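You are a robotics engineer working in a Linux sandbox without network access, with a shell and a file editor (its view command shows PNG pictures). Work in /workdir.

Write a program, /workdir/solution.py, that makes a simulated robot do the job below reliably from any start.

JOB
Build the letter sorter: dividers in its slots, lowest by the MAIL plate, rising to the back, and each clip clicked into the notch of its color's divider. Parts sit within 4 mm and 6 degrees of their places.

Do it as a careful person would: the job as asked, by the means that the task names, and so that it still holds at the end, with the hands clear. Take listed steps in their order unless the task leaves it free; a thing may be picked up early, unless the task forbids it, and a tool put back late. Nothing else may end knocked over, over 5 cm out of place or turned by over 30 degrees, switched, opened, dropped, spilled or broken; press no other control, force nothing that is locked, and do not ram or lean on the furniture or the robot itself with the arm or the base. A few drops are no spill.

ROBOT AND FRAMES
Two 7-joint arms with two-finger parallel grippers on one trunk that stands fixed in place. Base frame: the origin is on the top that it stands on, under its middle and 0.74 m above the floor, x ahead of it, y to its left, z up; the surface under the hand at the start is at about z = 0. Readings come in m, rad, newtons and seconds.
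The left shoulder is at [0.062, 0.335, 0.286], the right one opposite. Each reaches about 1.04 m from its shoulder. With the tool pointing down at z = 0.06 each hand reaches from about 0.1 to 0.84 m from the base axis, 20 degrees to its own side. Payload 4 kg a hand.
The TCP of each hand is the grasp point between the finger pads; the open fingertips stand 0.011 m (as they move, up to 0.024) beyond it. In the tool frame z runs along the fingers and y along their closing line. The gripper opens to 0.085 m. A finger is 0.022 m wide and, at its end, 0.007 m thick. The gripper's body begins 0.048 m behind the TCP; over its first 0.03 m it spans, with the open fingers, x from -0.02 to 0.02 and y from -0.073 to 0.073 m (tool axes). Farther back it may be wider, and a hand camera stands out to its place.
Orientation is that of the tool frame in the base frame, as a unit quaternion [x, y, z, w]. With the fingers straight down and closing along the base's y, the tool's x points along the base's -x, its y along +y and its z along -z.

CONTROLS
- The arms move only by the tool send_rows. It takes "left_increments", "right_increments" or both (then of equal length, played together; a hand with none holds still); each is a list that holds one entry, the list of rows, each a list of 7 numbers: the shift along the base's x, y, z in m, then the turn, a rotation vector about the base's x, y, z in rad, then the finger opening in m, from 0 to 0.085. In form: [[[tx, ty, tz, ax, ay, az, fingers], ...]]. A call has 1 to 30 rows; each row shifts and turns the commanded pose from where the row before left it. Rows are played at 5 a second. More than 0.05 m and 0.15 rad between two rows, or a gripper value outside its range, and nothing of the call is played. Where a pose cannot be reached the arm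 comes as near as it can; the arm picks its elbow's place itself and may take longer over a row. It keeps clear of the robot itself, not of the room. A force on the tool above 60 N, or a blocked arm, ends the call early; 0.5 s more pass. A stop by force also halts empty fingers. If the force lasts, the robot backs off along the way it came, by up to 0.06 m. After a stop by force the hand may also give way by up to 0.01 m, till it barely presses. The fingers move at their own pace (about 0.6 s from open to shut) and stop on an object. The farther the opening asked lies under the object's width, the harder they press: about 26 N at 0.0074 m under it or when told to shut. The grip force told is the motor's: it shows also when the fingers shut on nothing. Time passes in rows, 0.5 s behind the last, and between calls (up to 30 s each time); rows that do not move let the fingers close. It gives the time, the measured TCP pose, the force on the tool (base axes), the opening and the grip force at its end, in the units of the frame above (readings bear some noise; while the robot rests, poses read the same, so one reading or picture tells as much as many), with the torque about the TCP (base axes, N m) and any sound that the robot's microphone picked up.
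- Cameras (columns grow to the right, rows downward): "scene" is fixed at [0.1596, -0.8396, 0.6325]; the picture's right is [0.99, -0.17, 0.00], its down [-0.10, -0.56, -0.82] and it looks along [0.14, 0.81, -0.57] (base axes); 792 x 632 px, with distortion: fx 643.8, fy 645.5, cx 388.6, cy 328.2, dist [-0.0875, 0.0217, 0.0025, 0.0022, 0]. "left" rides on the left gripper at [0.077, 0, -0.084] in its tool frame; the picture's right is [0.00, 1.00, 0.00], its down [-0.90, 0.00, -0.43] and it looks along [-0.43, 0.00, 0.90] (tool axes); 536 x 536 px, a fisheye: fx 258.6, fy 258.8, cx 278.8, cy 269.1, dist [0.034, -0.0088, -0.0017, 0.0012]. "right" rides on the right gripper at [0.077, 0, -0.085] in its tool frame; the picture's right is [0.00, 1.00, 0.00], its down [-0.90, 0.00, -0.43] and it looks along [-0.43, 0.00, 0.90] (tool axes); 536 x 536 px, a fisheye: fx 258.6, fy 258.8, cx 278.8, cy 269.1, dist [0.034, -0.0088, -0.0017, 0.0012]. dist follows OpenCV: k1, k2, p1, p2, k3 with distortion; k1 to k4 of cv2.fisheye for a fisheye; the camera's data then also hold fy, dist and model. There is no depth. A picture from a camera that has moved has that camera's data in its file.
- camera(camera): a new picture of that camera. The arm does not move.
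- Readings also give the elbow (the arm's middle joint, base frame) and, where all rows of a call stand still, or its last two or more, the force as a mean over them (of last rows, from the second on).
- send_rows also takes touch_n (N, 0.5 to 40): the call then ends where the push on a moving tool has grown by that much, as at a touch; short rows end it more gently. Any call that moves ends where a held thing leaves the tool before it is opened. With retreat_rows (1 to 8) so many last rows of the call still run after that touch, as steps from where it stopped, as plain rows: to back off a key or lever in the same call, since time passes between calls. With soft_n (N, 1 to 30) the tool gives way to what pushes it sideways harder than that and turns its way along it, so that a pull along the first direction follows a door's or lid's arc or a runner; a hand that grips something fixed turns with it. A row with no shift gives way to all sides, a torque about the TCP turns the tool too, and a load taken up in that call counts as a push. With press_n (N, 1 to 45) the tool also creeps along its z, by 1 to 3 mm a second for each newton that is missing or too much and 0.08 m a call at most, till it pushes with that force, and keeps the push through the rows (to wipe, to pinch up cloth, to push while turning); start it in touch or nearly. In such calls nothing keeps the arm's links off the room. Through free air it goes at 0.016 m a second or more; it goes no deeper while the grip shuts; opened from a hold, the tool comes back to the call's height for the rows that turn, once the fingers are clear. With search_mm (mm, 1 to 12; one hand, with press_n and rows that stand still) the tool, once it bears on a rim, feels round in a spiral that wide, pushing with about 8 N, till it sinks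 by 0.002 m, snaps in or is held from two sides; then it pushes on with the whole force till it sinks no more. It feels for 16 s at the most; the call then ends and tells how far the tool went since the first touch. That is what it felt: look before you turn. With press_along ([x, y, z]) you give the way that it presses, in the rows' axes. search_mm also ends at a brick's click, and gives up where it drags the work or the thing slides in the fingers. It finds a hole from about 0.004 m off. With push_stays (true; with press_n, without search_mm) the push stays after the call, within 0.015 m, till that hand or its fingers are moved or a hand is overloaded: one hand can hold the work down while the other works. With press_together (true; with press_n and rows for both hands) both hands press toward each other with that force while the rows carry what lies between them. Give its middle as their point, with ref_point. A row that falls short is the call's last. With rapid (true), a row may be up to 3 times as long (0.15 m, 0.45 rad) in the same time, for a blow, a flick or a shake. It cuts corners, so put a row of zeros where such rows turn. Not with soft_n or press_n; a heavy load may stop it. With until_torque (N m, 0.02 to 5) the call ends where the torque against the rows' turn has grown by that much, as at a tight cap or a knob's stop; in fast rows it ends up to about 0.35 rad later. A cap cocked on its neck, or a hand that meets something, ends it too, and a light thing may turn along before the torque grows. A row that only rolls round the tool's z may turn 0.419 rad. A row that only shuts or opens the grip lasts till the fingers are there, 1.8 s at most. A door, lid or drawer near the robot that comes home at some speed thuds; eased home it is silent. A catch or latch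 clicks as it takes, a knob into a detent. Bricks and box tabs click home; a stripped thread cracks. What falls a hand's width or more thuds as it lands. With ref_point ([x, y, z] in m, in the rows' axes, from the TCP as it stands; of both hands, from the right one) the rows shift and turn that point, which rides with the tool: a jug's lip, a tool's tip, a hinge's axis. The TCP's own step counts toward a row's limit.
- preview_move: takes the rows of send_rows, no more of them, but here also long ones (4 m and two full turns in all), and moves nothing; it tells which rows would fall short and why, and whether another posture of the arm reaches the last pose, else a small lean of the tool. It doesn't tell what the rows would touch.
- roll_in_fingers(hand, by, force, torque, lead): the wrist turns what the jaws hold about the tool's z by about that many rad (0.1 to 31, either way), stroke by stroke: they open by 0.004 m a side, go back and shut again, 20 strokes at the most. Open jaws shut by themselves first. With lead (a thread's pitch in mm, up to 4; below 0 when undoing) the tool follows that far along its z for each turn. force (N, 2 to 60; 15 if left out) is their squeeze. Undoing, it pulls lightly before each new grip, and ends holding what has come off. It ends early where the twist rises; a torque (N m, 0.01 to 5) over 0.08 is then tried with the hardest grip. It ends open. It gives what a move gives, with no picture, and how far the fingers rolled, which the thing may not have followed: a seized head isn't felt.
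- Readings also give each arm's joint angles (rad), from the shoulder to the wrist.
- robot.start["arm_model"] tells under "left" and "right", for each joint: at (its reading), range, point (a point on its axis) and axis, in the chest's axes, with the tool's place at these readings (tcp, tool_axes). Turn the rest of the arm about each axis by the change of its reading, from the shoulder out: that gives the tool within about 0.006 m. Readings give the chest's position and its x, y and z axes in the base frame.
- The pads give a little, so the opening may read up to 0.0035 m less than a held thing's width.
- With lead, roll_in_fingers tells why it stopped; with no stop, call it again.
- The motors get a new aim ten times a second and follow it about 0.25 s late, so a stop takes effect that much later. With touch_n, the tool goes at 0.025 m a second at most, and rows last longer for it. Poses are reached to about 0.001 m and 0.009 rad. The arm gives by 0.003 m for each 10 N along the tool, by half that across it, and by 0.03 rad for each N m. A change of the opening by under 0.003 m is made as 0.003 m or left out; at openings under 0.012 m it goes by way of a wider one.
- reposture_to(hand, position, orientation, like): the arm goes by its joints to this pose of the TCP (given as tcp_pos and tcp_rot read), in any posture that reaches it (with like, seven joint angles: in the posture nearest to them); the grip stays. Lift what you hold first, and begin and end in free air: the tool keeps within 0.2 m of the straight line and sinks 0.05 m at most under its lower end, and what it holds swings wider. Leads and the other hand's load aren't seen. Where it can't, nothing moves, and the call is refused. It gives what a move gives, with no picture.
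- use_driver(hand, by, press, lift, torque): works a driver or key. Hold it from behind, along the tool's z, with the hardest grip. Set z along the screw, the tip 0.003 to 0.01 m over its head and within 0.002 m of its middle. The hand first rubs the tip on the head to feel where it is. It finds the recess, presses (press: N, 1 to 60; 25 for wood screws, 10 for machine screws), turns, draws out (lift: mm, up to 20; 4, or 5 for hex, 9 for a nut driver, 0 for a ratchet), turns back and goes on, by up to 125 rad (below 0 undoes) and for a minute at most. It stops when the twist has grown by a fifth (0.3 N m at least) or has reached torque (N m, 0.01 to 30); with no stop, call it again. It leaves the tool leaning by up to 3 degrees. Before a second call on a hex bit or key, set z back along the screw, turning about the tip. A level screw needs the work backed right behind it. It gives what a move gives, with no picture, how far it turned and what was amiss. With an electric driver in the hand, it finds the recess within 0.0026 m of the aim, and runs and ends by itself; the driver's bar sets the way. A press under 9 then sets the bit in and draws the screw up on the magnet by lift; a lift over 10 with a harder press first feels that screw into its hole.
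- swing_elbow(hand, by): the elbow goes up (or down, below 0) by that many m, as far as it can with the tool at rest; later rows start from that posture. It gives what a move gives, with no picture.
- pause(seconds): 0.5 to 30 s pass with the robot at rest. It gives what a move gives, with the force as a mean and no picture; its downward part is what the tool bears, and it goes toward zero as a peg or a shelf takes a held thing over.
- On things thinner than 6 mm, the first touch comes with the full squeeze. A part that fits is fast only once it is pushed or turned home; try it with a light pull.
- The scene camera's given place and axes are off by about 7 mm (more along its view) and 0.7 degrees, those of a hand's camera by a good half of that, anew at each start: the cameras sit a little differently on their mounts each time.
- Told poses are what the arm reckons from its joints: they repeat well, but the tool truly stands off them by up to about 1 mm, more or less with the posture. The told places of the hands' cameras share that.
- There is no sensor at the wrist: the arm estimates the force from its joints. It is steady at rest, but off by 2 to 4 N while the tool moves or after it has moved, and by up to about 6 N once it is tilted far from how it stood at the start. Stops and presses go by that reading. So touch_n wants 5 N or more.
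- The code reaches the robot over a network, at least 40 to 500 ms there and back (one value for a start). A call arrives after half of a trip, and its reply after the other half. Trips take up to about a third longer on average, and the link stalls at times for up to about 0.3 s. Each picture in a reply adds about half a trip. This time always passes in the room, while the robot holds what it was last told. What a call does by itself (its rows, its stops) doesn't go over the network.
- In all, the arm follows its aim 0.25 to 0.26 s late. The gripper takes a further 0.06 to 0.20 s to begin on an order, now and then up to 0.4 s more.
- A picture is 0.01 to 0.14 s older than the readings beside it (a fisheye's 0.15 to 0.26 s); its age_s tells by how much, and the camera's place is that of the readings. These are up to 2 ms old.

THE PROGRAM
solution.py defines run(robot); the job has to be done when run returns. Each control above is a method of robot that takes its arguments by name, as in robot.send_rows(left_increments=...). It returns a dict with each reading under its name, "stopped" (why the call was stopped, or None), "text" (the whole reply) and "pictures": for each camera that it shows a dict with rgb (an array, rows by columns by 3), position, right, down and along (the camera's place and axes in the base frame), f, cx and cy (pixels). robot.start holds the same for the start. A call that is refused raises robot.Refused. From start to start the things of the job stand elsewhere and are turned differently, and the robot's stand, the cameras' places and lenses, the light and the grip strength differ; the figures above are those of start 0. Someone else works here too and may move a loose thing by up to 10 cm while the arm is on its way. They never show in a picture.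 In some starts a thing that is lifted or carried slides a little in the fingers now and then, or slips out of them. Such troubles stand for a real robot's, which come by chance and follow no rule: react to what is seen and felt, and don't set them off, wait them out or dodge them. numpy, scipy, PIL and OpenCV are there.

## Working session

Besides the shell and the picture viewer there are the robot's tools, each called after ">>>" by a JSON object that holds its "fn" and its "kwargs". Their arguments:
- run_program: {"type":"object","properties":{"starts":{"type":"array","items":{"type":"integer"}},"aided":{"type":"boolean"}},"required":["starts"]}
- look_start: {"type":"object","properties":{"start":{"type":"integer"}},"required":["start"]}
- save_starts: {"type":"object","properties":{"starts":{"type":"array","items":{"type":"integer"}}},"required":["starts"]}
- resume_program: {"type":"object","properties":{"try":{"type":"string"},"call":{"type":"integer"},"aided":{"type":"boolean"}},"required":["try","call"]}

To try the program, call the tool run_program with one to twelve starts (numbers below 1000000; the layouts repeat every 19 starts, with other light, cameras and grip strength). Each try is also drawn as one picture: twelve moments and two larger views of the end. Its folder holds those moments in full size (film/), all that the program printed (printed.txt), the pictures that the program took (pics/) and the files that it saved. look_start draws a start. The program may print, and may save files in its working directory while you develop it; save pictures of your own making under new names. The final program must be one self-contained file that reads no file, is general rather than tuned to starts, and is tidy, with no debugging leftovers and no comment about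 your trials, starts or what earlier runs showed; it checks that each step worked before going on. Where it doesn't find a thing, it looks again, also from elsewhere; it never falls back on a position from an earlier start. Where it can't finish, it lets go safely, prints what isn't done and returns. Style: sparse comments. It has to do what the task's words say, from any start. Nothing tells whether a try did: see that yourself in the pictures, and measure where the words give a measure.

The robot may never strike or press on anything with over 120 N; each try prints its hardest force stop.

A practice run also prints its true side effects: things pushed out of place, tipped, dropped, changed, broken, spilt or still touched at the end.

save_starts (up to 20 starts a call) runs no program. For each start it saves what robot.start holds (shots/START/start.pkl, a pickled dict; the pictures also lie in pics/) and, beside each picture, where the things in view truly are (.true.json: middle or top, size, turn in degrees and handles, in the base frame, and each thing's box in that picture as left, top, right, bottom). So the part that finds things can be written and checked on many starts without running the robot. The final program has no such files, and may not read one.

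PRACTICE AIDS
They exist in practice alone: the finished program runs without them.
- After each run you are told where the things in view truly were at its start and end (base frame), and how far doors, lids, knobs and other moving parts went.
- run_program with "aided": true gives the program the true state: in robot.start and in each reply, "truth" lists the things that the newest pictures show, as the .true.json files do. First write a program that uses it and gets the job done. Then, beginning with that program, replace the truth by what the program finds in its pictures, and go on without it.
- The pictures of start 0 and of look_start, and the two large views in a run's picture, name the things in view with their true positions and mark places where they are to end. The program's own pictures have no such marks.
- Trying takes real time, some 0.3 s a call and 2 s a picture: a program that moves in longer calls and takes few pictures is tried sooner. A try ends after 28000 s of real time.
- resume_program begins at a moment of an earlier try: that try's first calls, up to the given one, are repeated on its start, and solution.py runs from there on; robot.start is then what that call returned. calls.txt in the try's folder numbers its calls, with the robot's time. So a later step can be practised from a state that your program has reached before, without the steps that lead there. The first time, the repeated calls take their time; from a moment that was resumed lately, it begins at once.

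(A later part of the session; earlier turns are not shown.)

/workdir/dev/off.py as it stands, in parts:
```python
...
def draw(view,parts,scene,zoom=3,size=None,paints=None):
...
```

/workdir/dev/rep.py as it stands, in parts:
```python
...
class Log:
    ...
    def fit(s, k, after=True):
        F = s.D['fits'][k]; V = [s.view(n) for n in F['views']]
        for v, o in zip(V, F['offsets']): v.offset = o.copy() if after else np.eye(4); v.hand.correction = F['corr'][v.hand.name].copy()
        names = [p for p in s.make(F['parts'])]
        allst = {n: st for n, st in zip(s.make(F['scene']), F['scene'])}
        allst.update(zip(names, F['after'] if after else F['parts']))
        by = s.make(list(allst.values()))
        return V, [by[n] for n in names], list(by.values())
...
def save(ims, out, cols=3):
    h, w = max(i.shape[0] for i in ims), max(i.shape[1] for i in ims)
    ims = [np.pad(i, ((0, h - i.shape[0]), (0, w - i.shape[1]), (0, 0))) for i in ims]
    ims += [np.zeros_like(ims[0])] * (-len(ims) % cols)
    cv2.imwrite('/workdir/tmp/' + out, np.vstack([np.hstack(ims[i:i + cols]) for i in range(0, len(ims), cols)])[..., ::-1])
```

>>> {"fn": "run_program", "kwargs": {"starts": [1,2,3,4,5,6]}}

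```text
start 1: the program ran to its end; ended at 635 s after 330 calls; force stops 0; side effects: none; picture: runs/015_start1/film.png
truly, at the start (base frame, m): red striped divider middle [0.19, -0.12, 0.038], turned -79.0 degrees; yellow striped divider middle [0.161, 0.312, 0.046], turned -86.0 degrees; green striped divider middle [0.221, 0.317, 0.054], turned -86.0 degrees; blue striped divider middle [0.249, -0.109, 0.062], turned -79.0 degrees; red label clip middle [0.323, -0.258, 0.007], turned 150.0 degrees; yellow label clip middle [0.187, -0.377, 0.007], turned 96.0 degrees; green label clip middle [0.236, -0.244, 0.007], turned -167.0 degrees; blue label clip middle [0.182, -0.288, 0.007], turned -100.0 degrees; button of the rear black pen middle [0.417, -0.334, 0.121], slid to -0.0 (shut 0.0, open 0.006); teal marker cap middle [0.397, -0.328, 0.117], turned -164.0 degrees; button of the blue pen middle [0.423, -0.374, 0.121], slid to -0.0 (shut 0.0, open 0.006); button of the side black pen middle [0.397, -0.397, 0.12], slid to -0.0 (shut 0.0, open 0.006); green highlighter cap middle [0.361, -0.345, 0.107], turned -163.0 degrees; button of the front black pen middle [0.352, -0.379, 0.127], slid to -0.0 (shut 0.0, open 0.006); black pen middle [0.397, -0.364, 0.06], turned 144.0 degrees; blue pen middle [0.387, -0.372, 0.061], turned 152.0 degrees
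truly, at the end (base frame, m): red striped divider middle [0.17, 0.09, 0.042], turned -90.0 degrees; yellow striped divider middle [0.161, 0.316, 0.054], turned -85.0 degrees; green striped divider middle [0.221, 0.316, 0.054], turned -86.0 degrees; blue striped divider middle [0.249, -0.109, 0.062], turned -79.0 degrees; red label clip middle [0.323, -0.258, 0.007], turned 150.0 degrees; yellow label clip middle [0.187, -0.377, 0.007], turned 96.0 degrees; green label clip middle [0.236, -0.244, 0.007], turned -167.0 degrees; blue label clip middle [0.182, -0.288, 0.007], turned -100.0 degrees; button of the side black pen middle [0.397, -0.397, 0.12], slid to -0.0 (shut 0.0, open 0.006); button of the blue pen middle [0.423, -0.374, 0.121], slid to -0.0 (shut 0.0, open 0.006); button of the front black pen middle [0.352, -0.379, 0.127], slid to -0.0 (shut 0.0, open 0.006); button of the rear black pen middle [0.417, -0.334, 0.121], slid to -0.0 (shut 0.0, open 0.006); teal marker cap middle [0.397, -0.328, 0.117], turned -164.0 degrees; green highlighter cap middle [0.361, -0.345, 0.107], turned -163.0 degrees; blue pen middle [0.387, -0.372, 0.061], turned 152.0 degrees; black pen middle [0.397, -0.364, 0.06], turned 144.0 degrees
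truly, parts that move: button of the rear black pen slides from 0 (shut) to 6 (open) mm: -0 at the start, -0 to -0 on the way, -0 at the end; button of the blue pen slides from 0 (shut) to 6 (open) mm: -0 at the start, -0 to -0 on the way, -0 at the end; button of the side black pen slides from 0 (shut) to 6 (open) mm: -0 at the start, -0 to -0 on the way, -0 at the end; button of the front black pen slides from 0 (shut) to 6 (open) mm: -0 at the start, -0 to -0 on the way, -0 at the end; near louvred closet door turns from 0 (shut) to 75 (open) degrees: -0 at the start, -0 to -0 on the way, -0 at the end; top pages of the notebook turns from 0 (shut) to 178 (open) degrees: -0 at the start, -0 to -0 on the way, -0 at the end
Looking again: the base is not to be seen.
Looking again: the base is not to be seen.
Looking again: the base is not to be seen.
Looking again: the base is not to be seen.
Looking again: the yellow divider does not go into its slot.
Not done: the yellow divider is not in its slot; the green divider is not in its slot; the blue divider is not in its slot; the red clip is not clicked on; the yellow clip is not clicked on; the green clip is not clicked on; the blue clip is not clicked on.
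cpu 44.07953821

start 2: the program ran to its end; ended at 976 s after 528 calls; force stops 0; side effects: none; picture: runs/015_start2/film.png
truly, at the start (base frame, m): red striped divider middle [0.181, -0.005, 0.038], turned -106.0 degrees; yellow striped divider middle [0.157, 0.392, 0.046], turned -86.0 degrees; green striped divider middle [0.217, 0.396, 0.054], turned -86.0 degrees; blue striped divider middle [0.239, -0.022, 0.062], turned -106.0 degrees; red label clip middle [0.277, -0.174, 0.007], turned 69.0 degrees; yellow label clip middle [0.163, -0.338, 0.007], turned 173.0 degrees; green label clip middle [0.281, -0.295, 0.007], turned 115.0 degrees; blue label clip middle [0.221, -0.141, 0.007], turned 10.0 degrees; button of the rear black pen middle [0.417, -0.234, 0.121], slid to -0.0 (shut 0.0, open 0.006); teal marker cap middle [0.397, -0.228, 0.117], turned -164.0 degrees; button of the blue pen middle [0.423, -0.274, 0.121], slid to -0.0 (shut 0.0, open 0.006); green highlighter cap middle [0.361, -0.245, 0.107], turned -163.0 degrees; button of the front black pen middle [0.352, -0.279, 0.127], slid to -0.0 (shut 0.0, open 0.006); button of the side black pen middle [0.397, -0.297, 0.12], slid to -0.0 (shut 0.0, open 0.006); folded receipt middle [0.548, 0.261, 0.022], turned 0.0 degrees; folded reminder middle [0.558, 0.26, 0.025], turned -1.0 degrees
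truly, at the end (base frame, m): red striped divider middle [0.17, 0.19, 0.042], turned -90.0 degrees; yellow striped divider middle [0.198, 0.19, 0.05], turned 90.0 degrees; green striped divider middle [0.226, 0.19, 0.058], turned -90.0 degrees; blue striped divider middle [0.254, 0.19, 0.066], turned -90.0 degrees; red label clip middle [0.277, -0.174, 0.007], turned 69.0 degrees; yellow label clip middle [0.163, -0.338, 0.007], turned 173.0 degrees; green label clip middle [0.281, -0.295, 0.007], turned 115.0 degrees; blue label clip middle [0.221, -0.141, 0.007], turned 10.0 degrees; button of the side black pen middle [0.397, -0.297, 0.12], slid to -0.0 (shut 0.0, open 0.006); button of the blue pen middle [0.423, -0.274, 0.121], slid to -0.0 (shut 0.0, open 0.006); button of the front black pen middle [0.352, -0.279, 0.127], slid to -0.0 (shut 0.0, open 0.006); button of the rear black pen middle [0.417, -0.234, 0.121], slid to -0.0 (shut 0.0, open 0.006); teal marker cap middle [0.397, -0.228, 0.117], turned -164.0 degrees; green highlighter cap middle [0.361, -0.245, 0.107], turned -163.0 degrees; blue pen middle [0.387, -0.272, 0.061], turned 152.0 degrees; rose quartz stone middle [0.348, 0.607, 0.063], turned -85.0 degrees
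truly, parts that move: button of the rear black pen slides from 0 (shut) to 6 (open) mm: -0 at the start, -0 to -0 on the way, -0 at the end; button of the blue pen slides from 0 (shut) to 6 (open) mm: -0 at the start, -0 to -0 on the way, -0 at the end; button of the front black pen slides from 0 (shut) to 6 (open) mm: -0 at the start, -0 to -0 on the way, -0 at the end; button of the side black pen slides from 0 (shut) to 6 (open) mm: -0 at the start, -0 to -0 on the way, -0 at the end
Looking again: the blue divider does not go into its slot.
Looking again: no hand can take the red clip.
Looking again: no hand can take the red clip.
Looking again: no hand can take the red clip.
Not done: the red clip is not clicked on; the yellow clip is not clicked on; the green clip is not clicked on; the blue clip is not clicked on.
cpu 101.716811144

start 3: the program ran to its end; ended at 751 s after 370 calls; force stops 0; side effects: none; picture: runs/015_start3/film.png
truly, at the start (base frame, m): red striped divider middle [0.281, -0.176, 0.038], turned -88.0 degrees; yellow striped divider middle [0.208, 0.255, 0.046], turned -85.0 degrees; green striped divider middle [0.268, 0.26, 0.054], turned -85.0 degrees; blue striped divider middle [0.34, -0.173, 0.062], turned -88.0 degrees; red label clip middle [0.33, -0.308, 0.007], turned -108.0 degrees; yellow label clip middle [0.279, -0.375, 0.007], turned -121.0 degrees; green label clip middle [0.207, -0.411, 0.007], turned 53.0 degrees; blue label clip middle [0.207, -0.286, 0.013], turned -63.0 degrees; button of the rear black pen middle [0.467, -0.384, 0.121], slid to -0.0 (shut 0.0, open 0.006); button of the front black pen middle [0.402, -0.429, 0.127], slid to -0.0 (shut 0.0, open 0.006); teal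 marker cap middle [0.447, -0.378, 0.117], turned -164.0 degrees; button of the blue pen middle [0.473, -0.424, 0.121], slid to -0.0 (shut 0.0, open 0.006); button of the side black pen middle [0.447, -0.447, 0.12], slid to -0.0 (shut 0.0, open 0.006); green highlighter cap middle [0.411, -0.395, 0.107], turned -163.0 degrees; black pen middle [0.419, -0.404, 0.063], turned 170.0 degrees; black pen middle [0.447, -0.414, 0.06], turned 144.0 degrees
truly, at the end (base frame, m): red striped divider middle [0.22, 0.04, 0.042], turned -90.0 degrees; yellow striped divider middle [0.248, 0.04, 0.05], turned -90.0 degrees; green striped divider middle [0.276, 0.04, 0.058], turned -90.0 degrees; blue striped divider middle [0.304, 0.04, 0.066], turned -90.0 degrees; red label clip middle [0.33, -0.308, 0.007], turned -108.0 degrees; yellow label clip middle [0.279, -0.375, 0.007], turned -121.0 degrees; green label clip middle [0.207, -0.411, 0.007], turned 53.0 degrees; blue label clip middle [0.207, -0.286, 0.013], turned -63.0 degrees; button of the front black pen middle [0.402, -0.429, 0.127], slid to -0.0 (shut 0.0, open 0.006); button of the side black pen middle [0.447, -0.447, 0.12], slid to -0.0 (shut 0.0, open 0.006); button of the blue pen middle [0.473, -0.424, 0.121], slid to -0.0 (shut 0.0, open 0.006); button of the rear black pen middle [0.467, -0.384, 0.121], slid to -0.0 (shut 0.0, open 0.006); teal marker cap middle [0.447, -0.378, 0.117], turned -164.0 degrees; green highlighter cap middle [0.411, -0.395, 0.107], turned -163.0 degrees; black pen middle [0.419, -0.404, 0.063], turned 170.0 degrees; blue pen middle [0.437, -0.422, 0.061], turned 152.0 degrees
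truly, parts that move: button of the rear black pen slides from 0 (shut) to 6 (open) mm: -0 at the start, -0 to -0 on the way, -0 at the end; button of the front black pen slides from 0 (shut) to 6 (open) mm: -0 at the start, -0 to -0 on the way, -0 at the end; button of the blue pen slides from 0 (shut) to 6 (open) mm: -0 at the start, -0 to -0 on the way, -0 at the end; button of the side black pen slides from 0 (shut) to 6 (open) mm: -0 at the start, -0 to -0 on the way, -0 at the end; near louvred closet door turns from 0 (shut) to 75 (open) degrees: -0 at the start, -0 to -0 on the way, -0 at the end
Looking again: no hand can take the red clip.
Looking again: no hand can take the red clip.
Looking again: no hand can take the red clip.
Looking again: no hand can take the red clip.
Not done: the red clip is not clicked on; the yellow clip is not clicked on; the green clip is not clicked on; the blue clip is not clicked on.
cpu 99.415817627

start 4: the program ran to its end; ended at 816 s after 395 calls; force stops 0; side effects: none; picture: runs/015_start4/film.png
truly, at the start (base frame, m): red striped divider middle [0.248, -0.053, 0.038], turned -55.0 degrees; yellow striped divider middle [0.211, 0.434, 0.046], turned -94.0 degrees; green striped divider middle [0.271, 0.43, 0.054], turned -94.0 degrees; blue striped divider middle [0.297, -0.018, 0.062], turned -55.0 degrees; red label clip middle [0.312, -0.175, 0.007], turned 168.0 degrees; yellow label clip middle [0.221, -0.286, 0.007], turned -97.0 degrees; green label clip middle [0.333, -0.232, 0.007], turned 91.0 degrees; blue label clip middle [0.247, -0.217, 0.007], turned 160.0 degrees; teal marker cap middle [0.447, -0.228, 0.117], turned -164.0 degrees; button of the rear black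 pen middle [0.467, -0.234, 0.121], slid to -0.0 (shut 0.0, open 0.006); green highlighter cap middle [0.411, -0.245, 0.107], turned -163.0 degrees; button of the blue pen middle [0.473, -0.274, 0.121], slid to -0.0 (shut 0.0, open 0.006); button of the front black pen middle [0.402, -0.279, 0.127], slid to -0.0 (shut 0.0, open 0.006); button of the side black pen middle [0.447, -0.297, 0.12], slid to -0.0 (shut 0.0, open 0.006); black pen middle [0.419, -0.254, 0.063], turned 170.0 degrees; black pen middle [0.447, -0.264, 0.06], turned 144.0 degrees
truly, at the end (base frame, m): red striped divider middle [0.22, 0.19, 0.042], turned 90.0 degrees; yellow striped divider middle [0.248, 0.19, 0.05], turned 90.0 degrees; green striped divider middle [0.276, 0.19, 0.058], turned 90.0 degrees; blue striped divider middle [0.304, 0.19, 0.066], turned -90.0 degrees; red label clip middle [0.312, -0.175, 0.007], turned 168.0 degrees; yellow label clip middle [0.221, -0.286, 0.007], turned -97.0 degrees; green label clip middle [0.333, -0.232, 0.007], turned 91.0 degrees; blue label clip middle [0.247, -0.217, 0.007], turned 160.0 degrees; button of the side black pen middle [0.447, -0.297, 0.12], slid to -0.0 (shut 0.0, open 0.006); button of the front black pen middle [0.402, -0.279, 0.127], slid to -0.0 (shut 0.0, open 0.006); button of the blue pen middle [0.473, -0.274, 0.121], slid to -0.0 (shut 0.0, open 0.006); green highlighter cap middle [0.411, -0.245, 0.107], turned -163.0 degrees; button of the rear black pen middle [0.467, -0.234, 0.121], slid to -0.0 (shut 0.0, open 0.006); teal marker cap middle [0.447, -0.228, 0.117], turned -164.0 degrees; rose quartz stone middle [0.398, 0.607, 0.063], turned -85.0 degrees; blue pen middle [0.437, -0.272, 0.061], turned 152.0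 degrees
truly, parts that move: button of the rear black pen slides from 0 (shut) to 6 (open) mm: -0 at the start, -0 to -0 on the way, -0 at the end; button of the blue pen slides from 0 (shut) to 6 (open) mm: -0 at the start, -0 to -0 on the way, -0 at the end; button of the front black pen slides from 0 (shut) to 6 (open) mm: -0 at the start, -0 to -0 on the way, -0 at the end; button of the side black pen slides from 0 (shut) to 6 (open) mm: -0 at the start, -0 to -0 on the way, -0 at the end
Looking again: no hand can take the red clip.
Looking again: no hand can take the red clip.
Looking again: no hand can take the red clip.
Looking again: no hand can take the red clip.
Not done: the red clip is not clicked on; the yellow clip is not clicked on; the green clip is not clicked on; the blue clip is not clicked on.
cpu 103.127547024

start 5: the program ran to its end; ended at 931 s after 411 calls; force stops 0; side effects: none; picture: runs/015_start5/film.png
truly, at the start (base frame, m): red striped divider middle [0.217, -0.17, 0.038], turned -90.0 degrees; yellow striped divider middle [0.206, 0.261, 0.046], turned -86.0 degrees; green striped divider middle [0.266, 0.266, 0.054], turned -86.0 degrees; blue striped divider middle [0.277, -0.17, 0.062], turned -90.0 degrees; red label clip middle [0.339, -0.232, 0.007], turned -162.0 degrees; yellow label clip middle [0.263, -0.408, 0.007], turned 98.0 degrees; green label clip middle [0.355, -0.372, 0.007], turned -152.0 degrees; blue label clip middle [0.315, -0.303, 0.007], turned -140.0 degrees; button of the blue pen middle [0.473, -0.424, 0.121], slid to -0.0 (shut 0.0, open 0.006); button of the side black pen middle [0.447, -0.447, 0.12], slid to -0.0 (shut 0.0, open 0.006); button of the front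 black pen middle [0.402, -0.429, 0.127], slid to -0.0 (shut 0.0, open 0.006); button of the rear black pen middle [0.467, -0.384, 0.121], slid to -0.0 (shut 0.0, open 0.006); teal marker cap middle [0.447, -0.378, 0.117], turned -164.0 degrees; green highlighter cap middle [0.411, -0.395, 0.107], turned -163.0 degrees; blue pen middle [0.437, -0.422, 0.061], turned 152.0 degrees; black pen middle [0.447, -0.414, 0.06], turned 144.0 degrees
truly, at the end (base frame, m): red striped divider middle [0.22, 0.04, 0.042], turned -90.0 degrees; yellow striped divider middle [0.248, 0.04, 0.05], turned -90.0 degrees; green striped divider middle [0.276, 0.04, 0.058], turned -90.0 degrees; blue striped divider middle [0.304, 0.04, 0.066], turned -90.0 degrees; red label clip middle [0.339, -0.232, 0.007], turned -162.0 degrees; yellow label clip middle [0.263, -0.408, 0.007], turned 98.0 degrees; green label clip middle [0.355, -0.372, 0.007], turned -152.0 degrees; blue label clip middle [0.315, -0.303, 0.007], turned -140.0 degrees; button of the front black pen middle [0.402, -0.429, 0.127], slid to -0.0 (shut 0.0, open 0.006); button of the side black pen middle [0.447, -0.447, 0.12], slid to -0.0 (shut 0.0, open 0.006); button of the blue pen middle [0.473, -0.424, 0.121], slid to -0.0 (shut 0.0, open 0.006); button of the rear black pen middle [0.467, -0.384, 0.121], slid to -0.0 (shut 0.0, open 0.006); teal marker cap middle [0.447, -0.378, 0.117], turned -164.0 degrees; green highlighter cap middle [0.411, -0.395, 0.107], turned -163.0 degrees; black pen middle [0.419, -0.404, 0.063], turned 170.0 degrees; blue pen middle [0.437, -0.422, 0.061], turned 152.0 degrees
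truly, parts that move: button of the blue pen slides from 0 (shut) to 6 (open) mm: -0 at the start, -0 to -0 on the way, -0 at the end; button of the side black pen slides from 0 (shut) to 6 (open) mm: -0 at the start, -0 to -0 on the way, -0 at the end; button of the front black pen slides from 0 (shut) to 6 (open) mm: -0 at the start, -0 to -0 on the way, -0 at the end; button of the rear black pen slides from 0 (shut) to 6 (open) mm: -0 at the start, -0 to -0 on the way, -0 at the end; near louvred closet door turns from 0 (shut) to 75 (open) degrees: -0 at the start, -0 to -0 on the way, -0 at the end
Looking again: no hand can take the red clip.
Looking again: no hand can take the red clip.
Looking again: no hand can take the red clip.
Looking again: no hand can take the red clip.
Not done: the red clip is not clicked on; the yellow clip is not clicked on; the green clip is not clicked on; the blue clip is not clicked on.
cpu 109.871576543

start 6: the program ran to its end; ended at 803 s after 358 calls; force stops 0; side effects: none; picture: runs/015_start6/film.png
truly, at the start (base frame, m): red striped divider middle [0.205, -0.066, 0.038], turned -86.0 degrees; yellow striped divider middle [0.215, 0.355, 0.046], turned -90.0 degrees; green striped divider middle [0.275, 0.355, 0.054], turned -90.0 degrees; blue striped divider middle [0.265, -0.062, 0.062], turned -86.0 degrees; red label clip middle [0.312, -0.186, 0.007], turned -151.0 degrees; yellow label clip middle [0.334, -0.399, 0.007], turned 60.0 degrees; green label clip middle [0.21, -0.309, 0.007], turned 0.0 degrees; blue label clip middle [0.23, -0.238, 0.007], turned -35.0 degrees; button of the rear black pen middle [0.467, -0.284, 0.121], slid to -0.0 (shut 0.0, open 0.006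); teal marker cap middle [0.447, -0.278, 0.117], turned -164.0 degrees; button of the blue pen middle [0.473, -0.324, 0.121], slid to -0.0 (shut 0.0, open 0.006); button of the front black pen middle [0.402, -0.329, 0.127], slid to -0.0 (shut 0.0, open 0.006); button of the side black pen middle [0.447, -0.347, 0.12], slid to -0.0 (shut 0.0, open 0.006); green highlighter cap middle [0.411, -0.295, 0.107], turned -163.0 degrees; black pen middle [0.447, -0.314, 0.06], turned 144.0 degrees; black pen middle [0.419, -0.304, 0.063], turned 170.0 degrees
truly, at the end (base frame, m): red striped divider middle [0.22, 0.14, 0.042], turned -90.0 degrees; yellow striped divider middle [0.248, 0.14, 0.05], turned -90.0 degrees; green striped divider middle [0.276, 0.14, 0.058], turned -90.0 degrees; blue striped divider middle [0.304, 0.14, 0.066], turned -90.0 degrees; red label clip middle [0.312, -0.186, 0.007], turned -151.0 degrees; yellow label clip middle [0.334, -0.399, 0.007], turned 60.0 degrees; green label clip middle [0.21, -0.309, 0.007], turned 0.0 degrees; blue label clip middle [0.23, -0.238, 0.007], turned -35.0 degrees; button of the side black pen middle [0.447, -0.347, 0.12], slid to -0.0 (shut 0.0, open 0.006); button of the front black pen middle [0.402, -0.329, 0.127], slid to -0.0 (shut 0.0, open 0.006); button of the blue pen middle [0.473, -0.324, 0.121], slid to -0.0 (shut 0.0, open 0.006); button of the rear black pen middle [0.467, -0.284, 0.121], slid to -0.0 (shut 0.0, open 0.006); green highlighter cap middle [0.411, -0.295, 0.107], turned -163.0 degrees; teal marker cap middle [0.447, -0.278, 0.117], turned -164.0 degrees; rose quartz stone middle [0.399, 0.557, 0.063], turned -85.0 degrees; blue pen middle [0.437, -0.322, 0.061], turned 152.0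 degrees
truly, parts that move: button of the rear black pen slides from 0 (shut) to 6 (open) mm: -0 at the start, -0 to -0 on the way, -0 at the end; button of the blue pen slides from 0 (shut) to 6 (open) mm: -0 at the start, -0 to -0 on the way, -0 at the end; button of the front black pen slides from 0 (shut) to 6 (open) mm: -0 at the start, -0 to -0 on the way, -0 at the end; button of the side black pen slides from 0 (shut) to 6 (open) mm: -0 at the start, -0 to -0 on the way, -0 at the end; near louvred closet door turns from 0 (shut) to 75 (open) degrees: -0 at the start, -0 to -0 on the way, -0 at the end
Looking again: the green divider slipped out of the fingers.
Looking again: no hand can take the red clip.
Looking again: no hand can take the red clip.
Looking again: no hand can take the red clip.
Not done: the red clip is not clicked on; the yellow clip is not clicked on; the green clip is not clicked on; the blue clip is not clicked on.
cpu 88.116836253
```

```bash
cd /workdir; cat > dev/brief.sh <<'EOF'
#!/bin/bash
# brief trace of a run
grep -v "fit#\|settle\|other posture" /workdir/runs/$1/trace.txt | cut -c1-${2:-170}
EOF
chmod +x dev/brief.sh; dev/brief.sh 015_start1; echo ======; grep -n -A32 "seat_divider green" runs/015_start6/trace.txt | cut -c1-200
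```

```text
Looking again: the base is not to be seen.
    66 back_off 
Looking again: the base is not to be seen.
   124 back_off 
Looking again: the base is not to be seen.
   205 back_off 
Looking again: the base is not to be seen.
   266 back_off 
   406 calibrated views..52 [[-1.88, 4.29, -2.88, 0.02, 0.19, -0.73], [1.11, 4.51, 2.67, 0.1, -0.31, 0.01]] [-1.  0. -0.]
   406 surveyed cpu 21 views..52 corr [[-1.9, 4.3, -2.9, 0.0, 0.2, -0.7], [1.1, 4.5, 2.7, 0.1, -0.3, 0.0]]
        base  [211.1  89.9  -0.8] yaw -89.8 up [0. 0. 1.] []
        red divider 0.065 [ 189.7 -121.6   70. ] yaw 101.4 up [-0.  0.  1.] []
        yellow divider 0.081 [161.4 312.2  87.2] yaw 94.0 up [0. 0. 1.] []
        green divider 0.097 [220.6 316.6 103.4] yaw 93.8 up [-0.  0.  1.] []
        blue divider 0.113 [ 249.2 -108.8  119.4] yaw 101.5 up [-0.01 -0.    1.  ] []
        red clip  [ 324.  -257.5    6.9] yaw 149.7 up [ 0.  1. -0.] []
        yellow clip  [ 188.9 -378.7    6.2] yaw 97.1 up [ 0.  1. -0.] []
        green clip  [ 237.3 -244.7    6.9] yaw -166.0 up [0. 1. 0.] []
        blue clip  [ 183.1 -288.9    6.3] yaw -99.4 up [-0.  1. -0.] []
   406 seat_divider red divider
       plans 79 cpu 0.4 [(1.0, 'left', [0.0, 0.0, 3.0], 0, [0.17, 0.09, 0.07])]
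       grip left 0.004 25.1 [0.2, 0.2, 3.2]
   450 bring left base
       feel 17.4 of 23.0 [-0.6, -0.2, 4.4] 
   478 seat_divider yellow divider
       plans 32 cpu 0.3 [(1.43, 'right', [-44.0, 0.0, 1.0], 24, [0.2, 0.09, 0.09])]
       grip right 0.004 25.6 [-0.4, -0.5, 1.0]
   512 bring right base
       no look left [0.41 0.13 0.19]
       no look left [0.42 0.19 0.2 ]
       no travel left [-0.36  0.17 -0.04  1.57  0.01  1.41  0.31] [-0.35  1.07 -1.12  1.4   0.29  1.74  0.26]
       no look left [0.47 0.14 0.22]
       feel 3.7 of 23.0 [0.9, 0.0, -1.1] 
       feel 12.3 of 23.0 [0.3, 0.6, 0.9] 
       feel 3.3 of 23.0 [0.0, -0.1, -0.3] 
       feel 6.8 of 23.0 [1.2, 0.2, -0.8] 
       feel 2.5 of 23.0 [0.8, -0.4, 2.0] 
       feel 1.4 of 23.0 [0.2, -0.1, 0.4] 
Looking again: the yellow divider does not go into its slot.
   596 back_off 
   601 set_down right
       feel 22.4 of 40.0 [-0.5, 0.6, 0.7] 
Not done: the yellow divider is not in its slot; the green divider is not in its slot; the blue divider is not in its slot; the red clip is not clicked on; the yellow cli
cpu 44.07953821
======
43:   295 seat_divider green divider
44-       plans 206 cpu 1.0 [(0.69, 'right', [-5.0, 0.0, 3.0], 12, [0.28, 0.14, 0.11])]
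45-      fit#14 [27] green divider 0.78 [2.0, 0.4, 0.0, 0.0, -0.0, -0.5]
46-      fit#15 [28] green divider 0.67 [-0.3, 0.1, 0.0, -0.1, -0.0, 0.0]
47-       settle [0.8, 0.4, 0.6, 0.3, 0.2, 0.0]
48-       settle [0.1, 0.4, -0.9, 0.2, -0.4, 0.0]
49-       grip right 0.004 36.7 [-1.4, 0.4, 1.2]
50-   335 bring right base
51-      fit#16 [29] base 0.76 [-0.9, -0.6, -0.1, 0.0, -0.0, -0.0]; red divider 0.70 [0.9, 0.6, -0.1, 0.0, 0.0, -0.0]; yellow divider 0.76 [0.9, 0.6, -0.1, -0.0, 0.0, -0.0]
52-      fit#17 [29] base 0.77 [0.0, 0.0, -0.2, 0.0, -0.0, 0.1]; red divider 0.70 [0.0, 0.0, -0.2, 0.0, -0.0, 0.1]; yellow divider 0.76 [0.0, 0.1, -0.2, -0.1, -0.0, -0.1]
53-       no look left [0.46 0.18 0.19]
54-      fit#18 [31, 30] base 0.93 [0.1, 0.1, -0.0, 0.0, 0.0, -0.0]; red divider 0.71 [-0.1, -0.1, -0.0, 0.0, 0.0, -0.0]; yellow divider 0.71 [-0.1, -0.1, -0.0, -0.0, 0.0, -0.0]
55-      fit#19 [31, 30] base 0.94 [-0.1, 0.0, -0.1, 0.0, 0.0, -0.0]; red divider 0.70 [0.2, 0.0, -0.1, 0.0, -0.0, 0.0]; yellow divider 0.72 [0.1, 0.1, -0.1, 0.0, 0.0, -0.0]
56-      fit#20 [31, 30] green divider 0.80 [-1.8, 0.4, -1.1, -0.0, -0.0, -0.1]
57-       settle [-0.4, 0.5, 0.6, 0.2, 0.3, -0.5]
58-       feel 3.7 of 23.0 [-1.2, -0.1, 0.7] 
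59-      fit#21 [33, 32] base 0.92 [0.2, 0.1, 0.0, 0.0, 0.0, -0.0]; red divider 0.74 [-0.2, -0.1, 0.0, 0.0, 0.0, -0.0]; yellow divider 0.74 [-0.2, -0.1, 0.0, -0.0, 0.0, -0.0]
60-      fit#22 [33, 32] base 0.93 [-0.1, -0.0, -0.1, 0.0, 0.0, -0.1]; red divider 0.75 [0.2, 0.1, -0.1, 0.0, -0.0, 0.0]; yellow divider 0.73 [0.1, -0.0, -0.1, 0.0, 0.0, 0.0]
61-      fit#23 [33, 32] green divider 0.79 [0.1, 0.1, -0.1, -0.0, 0.0, -0.0]
62-       settle [0.0, -0.5, 0.2, -0.3, -0.0, 0.1]
63-       feel 4.0 of 23.0 [-0.5, -2.0, 2.6] 
64-Looking again: the green divider slipped out of the fingers.
65-   376 back_off 
66-       other posture left [ 0.79  0.04  0.12  1.96 -0.01  1.14  2.48] [ 0.63  0.04 -0.04  1.96  0.    1.13  2.47]
67-   454 surveyed cpu 8 views..42 corr [[-3.4, 5.4, 2.2, 0.3, -0.0, -0.2], [3.0, -0.6, -3.8, -0.5, 0.2, 0.1]]
68-        base  [262.2 141.    0. ] yaw -90.1 up [0. 0. 1.] ['red divider', 'yellow divider', 'green divider']
69-        red divider 0.065 [219.4 141.3  73.8] yaw 90.1 up [-0.   -0.01  1.  ] []
70-        yellow divider 0.081 [247.6 141.4  89.9] yaw 89.7 up [-0.   -0.01  1.  ] []
71-        green divider 0.097 [275.5 141.2 106.1] yaw 89.9 up [-0.   -0.01  1.  ] []
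72-        blue divider 0.113 [264.7 -60.3 118.6] yaw 93.8 up [-0.01 -0.01  1.  ] []
73-        red clip  [ 312.5 -185.5    7.3] yaw -151.5 up [-0.  1. -0.] []
74-        yellow clip  [ 333.7 -398.6    6.4] yaw 60.3 up [ 0.  1. -0.] []
75-        green clip  [ 209.8 -307.5    7.4] yaw -0.3 up [ 0.  1. -0.] []
```

```bash
cd /workdir; grep -A200 "seat_divider yellow" runs/015_start1/trace.txt | grep -v "base 0" | cut -c1-200 | head -60; for s in 2 3 4 5 6; do echo == $s; grep "feel\|seat_div\|plans\|grip" runs/015_start$s/trace.txt | cut -c1-100 | head -24 | tr -s ' ' | tr '\n' '|' ; echo; done
```

```text
   478 seat_divider yellow divider
       plans 32 cpu 0.3 [(1.43, 'right', [-44.0, 0.0, 1.0], 24, [0.2, 0.09, 0.09])]
      fit#7 [58] yellow divider 0.66 [-0.3, 0.0, -0.0, -0.0, 0.0, 0.6]
      fit#8 [59] yellow divider 0.70 [-0.5, 0.7, -0.0, 0.0, 0.0, 0.2]
       settle [0.1, -0.1, -0.4, -0.2, -0.0, 0.2]
       settle [-0.1, -0.5, 0.6, 0.3, 0.2, 0.0]
       grip right 0.004 25.6 [-0.4, -0.5, 1.0]
   512 bring right base
       no look left [0.41 0.13 0.19]
       no look left [0.42 0.19 0.2 ]
       no travel left [-0.36  0.17 -0.04  1.57  0.01  1.41  0.31] [-0.35  1.07 -1.12  1.4   0.29  1.74  0.26]
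       no look left [0.47 0.14 0.22]
      fit#13 [62, 61] yellow divider 0.79 [-1.0, 0.3, -0.5, -0.0, -0.1, 0.2]
       settle [0.3, -0.2, 0.3, -0.5, -0.1, -0.0]
       feel 3.7 of 23.0 [0.9, 0.0, -1.1] 
      fit#16 [64, 63] yellow divider 0.77 [-0.9, 0.2, 1.4, -0.0, -2.0, 0.1]
       settle [0.3, 0.1, -0.0, 0.1, -0.2, 0.1]
       feel 12.3 of 23.0 [0.3, 0.6, 0.9] 
      fit#19 [66, 65] yellow divider 0.76 [-1.9, 0.1, 4.1, -0.0, -6.1, 0.1]
       settle [0.9, -1.0, 0.6, -0.2, -0.0, 0.1]
       feel 3.3 of 23.0 [0.0, -0.1, -0.3] 
      fit#22 [68, 67] yellow divider 0.73 [-1.0, 0.2, 1.1, -0.0, -1.6, 0.1]
       settle [-0.7, 0.6, 0.8, -0.1, -0.1, -0.1]
       feel 6.8 of 23.0 [1.2, 0.2, -0.8] 
      fit#25 [70, 69] yellow divider 0.77 [-0.7, -0.1, 2.4, -0.0, -3.7, -0.0]
       settle [1.0, -0.4, -0.6, -0.0, -0.3, -0.1]
       feel 2.5 of 23.0 [0.8, -0.4, 2.0] 
      fit#28 [72, 71] yellow divider 0.77 [0.2, -0.1, 0.2, -0.0, 0.1, -0.0]
       settle [-0.7, 0.4, 0.4, 0.3, 0.1, -0.1]
       feel 1.4 of 23.0 [0.2, -0.1, 0.4] 
Looking again: the yellow divider does not go into its slot.
   596 back_off 
   601 set_down right
       settle [0.6, -0.1, -0.3, -0.1, -0.1, 0.0]
       feel 22.4 of 40.0 [-0.5, 0.6, 0.7] 
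Not done: the yellow divider is not in its slot; the green divider is not in its slot; the blue divider is not in its slot; the red clip is not clicked on; the yellow clip is not clicked on; the green
cpu 44.07953821
== 2
 142 seat_divider red divider| plans 78 cpu 0.5 [(0.56, 'right', [0.0, 0.0, 3.0], 0, [0.17, 0.19, 0.07])]| grip right 0.004 28.1 [-1.0, 0.5, -1.6]| feel 16.4 of 23.0 [0.3, -1.1, 0.5] | 219 seat_divider yellow divider| plans 4 cpu 0.3 [(1.97, 'left', [44.0, -0.0, 1.0], 24, [0.2, 0.19, 0.09])]| grip left 0.004 28.5 [-0.2, -0.2, -1.6]| feel 4.4 of 23.0 [0.0, -0.4, 0.4] | feel 5.0 of 23.0 [0.2, -0.6, 2.1] | feel 3.9 of 23.0 [1.0, 0.0, 0.5] | feel 18.2 of 23.0 [0.4, 0.8, 1.1] | 333 seat_divider green divider| plans 100 cpu 0.6 [(1.01, 'right', [-10.0, 0.0, 1.0], 24, [0.23, 0.19, 0.11])]| grip right 0.004 28.5 [0.7, -1.2, -0.8]| feel 4.3 of 23.0 [-0.4, -0.5, 0.0] | feel 4.1 of 23.0 [-1.1, -0.7, 0.0] | feel 4.9 of 23.0 [0.4, -0.3, -2.8] | feel 3.1 of 23.0 [-0.4, -1.0, 1.8] | feel 17.2 of 23.0 [-1.7, -0.9, -1.1] | 446 seat_divider blue divider| plans 327 cpu 1.1 [(0.41, 'right', [0.0, 0.0, 3.0], 0, [0.25, 0.19, 0.12])]| grip right 0.004 28.7 [-0.3, 0.4, -1.5]| feel 5.4 of 23.0 [-1.3, -0.9, -2.0] | feel 3.3 of 23.0 [-0.8, -0.5, -1.7] |
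== 3
 142 seat_divider red divider| plans 96 cpu 0.5 [(0.67, 'left', [0.0, 0.0, 3.0], 0, [0.22, 0.04, 0.07])]| grip left 0.0041 22.9 [0.8, -0.5, 1.0]| feel 17.6 of 23.0 [-0.9, -1.2, 2.9] | 217 seat_divider yellow divider| plans 163 cpu 0.8 [(0.41, 'right', [0.0, 0.0, 3.0], 0, [0.25, 0.04, 0.09])]| grip right 0.0041 22.4 [-1.0, -0.8, 0.2]| feel 17.3 of 23.0 [1.1, 0.1, 1.2] | 280 seat_divider green divider| plans 234 cpu 0.9 [(0.42, 'right', [0.0, 0.0, 3.0], 0, [0.28, 0.04, 0.11])]| grip right 0.0041 22.6 [-0.1, 0.6, 1.0]| feel 16.7 of 23.0 [-1.9, -0.5, 2.3] | 336 seat_divider blue divider| plans 344 cpu 1.4 [(0.41, 'right', [0.0, 0.0, 3.0], 0, [0.31, 0.04, 0.12])]| grip right 0.0041 22.4 [0.1, -3.3, 0.4]| feel 4.6 of 23.0 [-1.0, -1.6, 0.8] | feel 2.9 of 23.0 [0.7, 0.0, -0.5] | feel 4.0 of 23.0 [-2.0, -1.2, 0.7] | feel 19.3 of 23.0 [-0.8, 0.0, 2.8] | plans 0 cpu 0.0 []| plans 0 cpu 0.1 []| plans 0 cpu 0.0 []| plans 0 cpu 0.1 []| plans 0 cpu 0.0 []|
== 4
 137 seat_divider red divider| plans 103 cpu 0.5 [(0.7, 'right', [0.0, 0.0, 3.0], 0, [0.22, 0.19, 0.07])]| grip right 0.0041 39.5 [0.2, 0.5, -1.5]| feel 17.0 of 23.0 [0.0, 0.6, -0.6] | 217 seat_divider yellow divider| plans 69 cpu 0.5 [(1.05, 'left', [10.0, -0.0, 1.0], 24, [0.25, 0.19, 0.09])]| grip left 0.0041 40.2 [0.7, -1.3, 0.7]| feel 4.5 of 23.0 [-1.2, 2.5, -0.5] | feel 16.8 of 23.0 [0.0, 2.2, 0.7] | 296 seat_divider green divider| plans 129 cpu 0.7 [(0.8, 'left', [5.0, 0.0, 3.0], 12, [0.28, 0.19, 0.11])]| grip left 0.0041 39.6 [1.2, -0.6, 0.6]| feel 16.8 of 23.0 [0.3, 2.4, 0.3] | 362 seat_divider blue divider| plans 363 cpu 1.2 [(0.41, 'right', [0.0, 0.0, 3.0], 0, [0.31, 0.19, 0.12])]| grip right 0.0041 40.5 [-0.5, 0.3, -2.1]| feel 3.5 of 23.0 [-0.3, 0.1, 0.6] | feel 3.1 of 23.0 [-1.6, 0.9, -1.6] | feel 2.1 of 23.0 [-1.3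, 0.5, -0.8] | feel 4.8 of 23.0 [-0.2, -1.6, -1.1] | feel 2.6 of 23.0 [-0.7, -0.4, -2.9] | feel 18.0 of 23.0 [0.6, -0.8, -0.7] | plans 0 cpu 0.0 []| plans 0 cpu 0.1 []|
== 5
 162 seat_divider red divider| plans 72 cpu 0.5 [(0.71, 'left', [0.0, 0.0, 3.0], 0, [0.22, 0.04, 0.07])]| grip left 0.004 37.5 [-0.7, 1.4, 3.3]| feel 17.3 of 23.0 [-0.5, 0.7, 3.2] | 245 seat_divider yellow divider| plans 154 cpu 0.8 [(0.41, 'right', [0.0, 0.0, 3.0], 0, [0.25, 0.04, 0.09])]| grip right 0.004 37.8 [0.9, -0.1, -0.9]| feel 4.7 of 23.0 [0.2, 0.2, 0.8] | feel 17.0 of 23.0 [0.2, 0.4, 0.6] | 342 seat_divider green divider| plans 218 cpu 1.0 [(0.42, 'right', [0.0, 0.0, 3.0], 0, [0.28, 0.04, 0.11])]| grip right 0.004 37.8 [1.7, 1.2, -0.3]| feel 18.3 of 23.0 [0.5, 0.4, 1.2] | 411 seat_divider blue divider| plans 314 cpu 1.1 [(0.42, 'left', [0.0, 0.0, 3.0], 0, [0.3, 0.04, 0.12])]| grip left 0.004 38.2 [-0.8, 0.2, 2.1]| feel 4.7 of 23.0 [-2.5, 0.2, 1.8] | feel 4.2 of 23.0 [-1.5, 0.7, 2.2] | feel 3.5 of 23.0 [-1.0, -1.2, 1.3] | feel 4.1 of 23.0 [-0.4, 1.0, 2.1] | feel 3.2 of 23.0 [-1.9, 0.1, 1.7] | feel 18.5 of 23.0 [-0.6, 1.6, 1.9] | plans 0 cpu 0.0 []| plans 0 cpu 0.1 []|
== 6
 150 seat_divider red divider| plans 94 cpu 0.4 [(0.77, 'right', [0.0, 0.0, 3.0], 0, [0.22, 0.14, 0.07])]| grip right 0.004 37.2 [-3.2, -1.0, -0.6]| feel 16.6 of 23.0 [-1.8, 0.4, 2.0] | 232 seat_divider yellow divider| plans 89 cpu 0.6 [(0.65, 'right', [-5.0, 0.0, 3.0], 12, [0.25, 0.14, 0.09])]| grip right 0.004 36.5 [-2.0, 0.4, 0.5]| feel 16.1 of 23.0 [-0.8, -0.1, 1.4] | 295 seat_divider green divider| plans 206 cpu 1.0 [(0.69, 'right', [-5.0, 0.0, 3.0], 12, [0.28, 0.14, 0.11])]| grip right 0.004 36.7 [-1.4, 0.4, 1.2]| feel 3.7 of 23.0 [-1.2, -0.1, 0.7] | feel 4.0 of 23.0 [-0.5, -2.0, 2.6] | 454 seat_divider blue divider|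 plans 353 cpu 1.2 [(0.39, 'left', [0.0, 0.0, 3.0], 0, [0.3, 0.14, 0.12])]| grip left 0.004 36.9 [1.4, 1.0, 0.5]| feel 4.4 of 23.0 [0.3, 0.6, -0.6] | feel 17.0 of 23.0 [0.7, 1.9, 0.8] | plans 0 cpu 0.0 []| plans 0 cpu 0.1 []| plans 0 cpu 0.0 []| plans 0 cpu 0.1 []| plans 0 cpu 0.0 []| plans 0 cpu 0.1 []|
```

```bash
cd /workdir; grep -A60 "seat_divider blue" runs/015_start4/trace.txt | cut -c1-130 | head -42; grep -A12 "seat_divider blue" runs/015_start5/trace.txt | cut -c1-130;
```

```text
   362 seat_divider blue divider
       plans 363 cpu 1.2 [(0.41, 'right', [0.0, 0.0, 3.0], 0, [0.31, 0.19, 0.12])]
      fit#24 [34] blue divider 0.94 [0.0, 0.5, 0.0, -0.0, 0.0, -0.5]
      fit#25 [35] blue divider 0.93 [0.1, 0.5, -0.0, -0.0, 0.0, -0.2]
       settle [-0.3, 0.1, 0.3, 0.2, -0.4, 0.2]
       settle [0.1, 0.5, -0.0, -0.1, -0.0, -0.2]
       grip right 0.0041 40.5 [-0.5, 0.3, -2.1]
   401 bring right base
      fit#26 [36] base 0.57 [0.2, 0.1, -0.1, 0.0, -0.0, -0.2]; red divider 0.64 [0.1, 0.1, -0.1, -0.0, -0.0, -0.2]; yellow divider
      fit#27 [36] base 0.55 [0.1, -0.1, -0.0, 0.0, -0.0, -0.0]; red divider 0.65 [-0.0, 0.1, -0.0, 0.1, -0.0, -0.1]; yellow divide
       no look left [0.46 0.23 0.19]
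       no look left [0.47 0.29 0.2 ]
      fit#28 [38, 37] base 0.66 [-0.2, -1.0, -0.0, 0.0, -0.0, 0.0]; red divider 0.88 [-0.2, -1.0, -0.0, 0.0, 0.0, 0.0]; yellow div
      fit#29 [38, 37] base 0.62 [-0.0, 2.0, 0.5, 0.0, -0.0, 0.2]; red divider 0.87 [0.1, 0.4, 0.5, -0.0, 0.0, -0.0]; yellow divide
      fit#30 [38, 37] blue divider 0.85 [0.3, 1.2, -2.7, -0.0, 0.0, -0.1]
       settle [-0.5, 0.2, 0.2, 0.0, 0.2, 0.1]
       feel 3.5 of 23.0 [-0.3, 0.1, 0.6] 
      fit#31 [40, 39] base 0.53 [-0.1, -0.0, -0.2, -0.0, -0.0, -0.0]; red divider 0.87 [-0.1, -0.0, -0.2, 0.0, -0.0, -0.0]; yellow
      fit#32 [40, 39] base 0.71 [-0.0, -1.5, -0.5, -0.0, -0.0, 0.1]; red divider 0.87 [-0.0, -0.2, -0.5, -0.0, 0.0, -0.0]; yellow 
      fit#33 [40, 39] blue divider 0.85 [-0.1, 0.1, 0.4, -0.0, -0.0, -0.0]
       settle [-0.9, -0.6, 0.3, 0.1, -0.4, 0.0]
       feel 3.1 of 23.0 [-1.6, 0.9, -1.6] 
      fit#34 [42, 41] base 0.71 [-0.1, -0.1, -0.3, -0.0, 0.0, -0.0]; red divider 0.87 [-0.1, -0.1, -0.3, 0.0, -0.0, -0.0]; yellow 
      fit#35 [42, 41] base 0.72 [0.0, -0.3, -0.0, -0.0, 0.0, -0.0]; red divider 0.87 [0.1, 0.1, -0.0, -0.0, -0.0, -0.0]; yellow di
      fit#36 [42, 41] blue divider 0.84 [-0.0, -0.1, 0.3, -0.0, 0.0, 0.1]
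       settle [-0.7, 0.6, 1.3, -0.0, 0.2, -0.1]
       feel 2.1 of 23.0 [-1.3, 0.5, -0.8] 
      fit#37 [44, 43] base 0.70 [0.0, 0.1, 0.2, 0.0, -0.0, 0.0]; red divider 0.87 [0.1, 0.1, 0.2, -0.0, 0.0, 0.0]; yellow divider 
      fit#38 [44, 43] base 0.72 [0.0, 0.0, -0.1, -0.0, -0.0, 0.0]; red divider 0.87 [0.0, 0.0, -0.1, -0.0, 0.0, -0.0]; yellow divi
      fit#39 [44, 43] blue divider 0.85 [0.0, -0.0, 0.1, -0.0, 0.0, 0.0]
       settle [0.2, 0.6, 0.1, 0.2, -0.2, -0.0]
       feel 4.8 of 23.0 [-0.2, -1.6, -1.1] 
      fit#40 [46, 45] base 0.71 [0.1, 0.1, 0.0, -0.0, -0.0, 0.0]; red divider 0.88 [0.1, 0.1, 0.0, -0.0, 0.0, 0.0]; yellow divider
      fit#41 [46, 45] base 0.72 [0.0, -0.1, -0.1, -0.0, -0.0, 0.1]; red divider 0.88 [-0.0, 0.0, -0.1, -0.0, 0.0, -0.0]; yellow di
      fit#42 [46, 45] blue divider 0.85 [0.1, -0.0, 0.1, -0.0, -0.0, 0.0]
       settle [-0.5, -0.7, -0.3, 0.4, -0.4, 0.0]
       feel 2.6 of 23.0 [-0.7, -0.4, -2.9] 
      fit#43 [48, 47] base 0.67 [-0.2, -0.0, 0.3, 0.0, 0.0, -0.0]; red divider 0.87 [-0.2, -0.0, 0.3, 0.0, -0.0, -0.0]; yellow div
      fit#44 [48, 47] base 0.58 [0.0, 1.9, 0.5, 0.0, 0.0, -0.0]; red divider 0.86 [0.0, 0.3, 0.5, -0.0, -0.0, 0.0]; yellow divider
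      fit#45 [48, 47] blue divider 0.85 [-0.3, -0.1, -1.0, -0.0, -0.0, 0.0]
       settle [-0.1, 0.1, 0.9, -0.2, -0.2, -0.0]
       feel 18.0 of 23.0 [0.6, -0.8, -0.7] 
   411 seat_divider blue divider
       plans 314 cpu 1.1 [(0.42, 'left', [0.0, 0.0, 3.0], 0, [0.3, 0.04, 0.12])]
      fit#24 [34] blue divider 0.95 [-0.1, 0.6, 0.0, -0.0, -0.0, -0.2]
      fit#25 [35] blue divider 0.91 [-0.0, 0.2, 0.0, 0.0, -0.0, 0.1]
       settle [-0.5, -0.4, -0.3, -0.1, 0.2, 0.2]
       settle [0.6, 0.9, 0.3, -0.0, -0.2, 0.0]
       grip left 0.004 38.2 [-0.8, 0.2, 2.1]
   452 bring left base
      fit#26 [36] base 0.68 [0.8, -0.5, -0.2, 0.0, -0.0, 0.1]; red divider 0.65 [-0.9, 0.5, -0.2, -0.0, 0.0, 0.1]; yellow divider 
      fit#27 [36] base 0.68 [-0.0, -0.1, -0.0, 0.0, -0.0, -0.0]; red divider 0.63 [0.0, -0.2, -0.0, 0.0, -0.0, -0.1]; yellow divid
       no look right [ 0.46 -0.    0.19]
       no look right [ 0.47 -0.06  0.2 ]
      fit#28 [38, 37] base 0.81 [-0.1, -0.2, 0.5, 0.0, -0.0, -0.0]; red divider 0.79 [0.1, 0.2, 0.5, -0.0, -0.0, -0.0]; yellow div
```

```bash
cd /workdir/dev; cat > t7.py <<'EOF'
exec(open('/workdir/dev/rep.py').read())
ims=[]
for run,k in (('015_start4',30),('015_start4',39),('015_start5',30)):
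    L=Log(run)
    V,P,S=L.fit(k)
    for v in V[:1]:
        im=draw(v,[p for p in S if 'clip' not in p.name],S,4)
        ims.append(im[300:1700,800:1450])
save(ims,'a.png',3)
EOF
python t7.py
```

```text
(no output)
```

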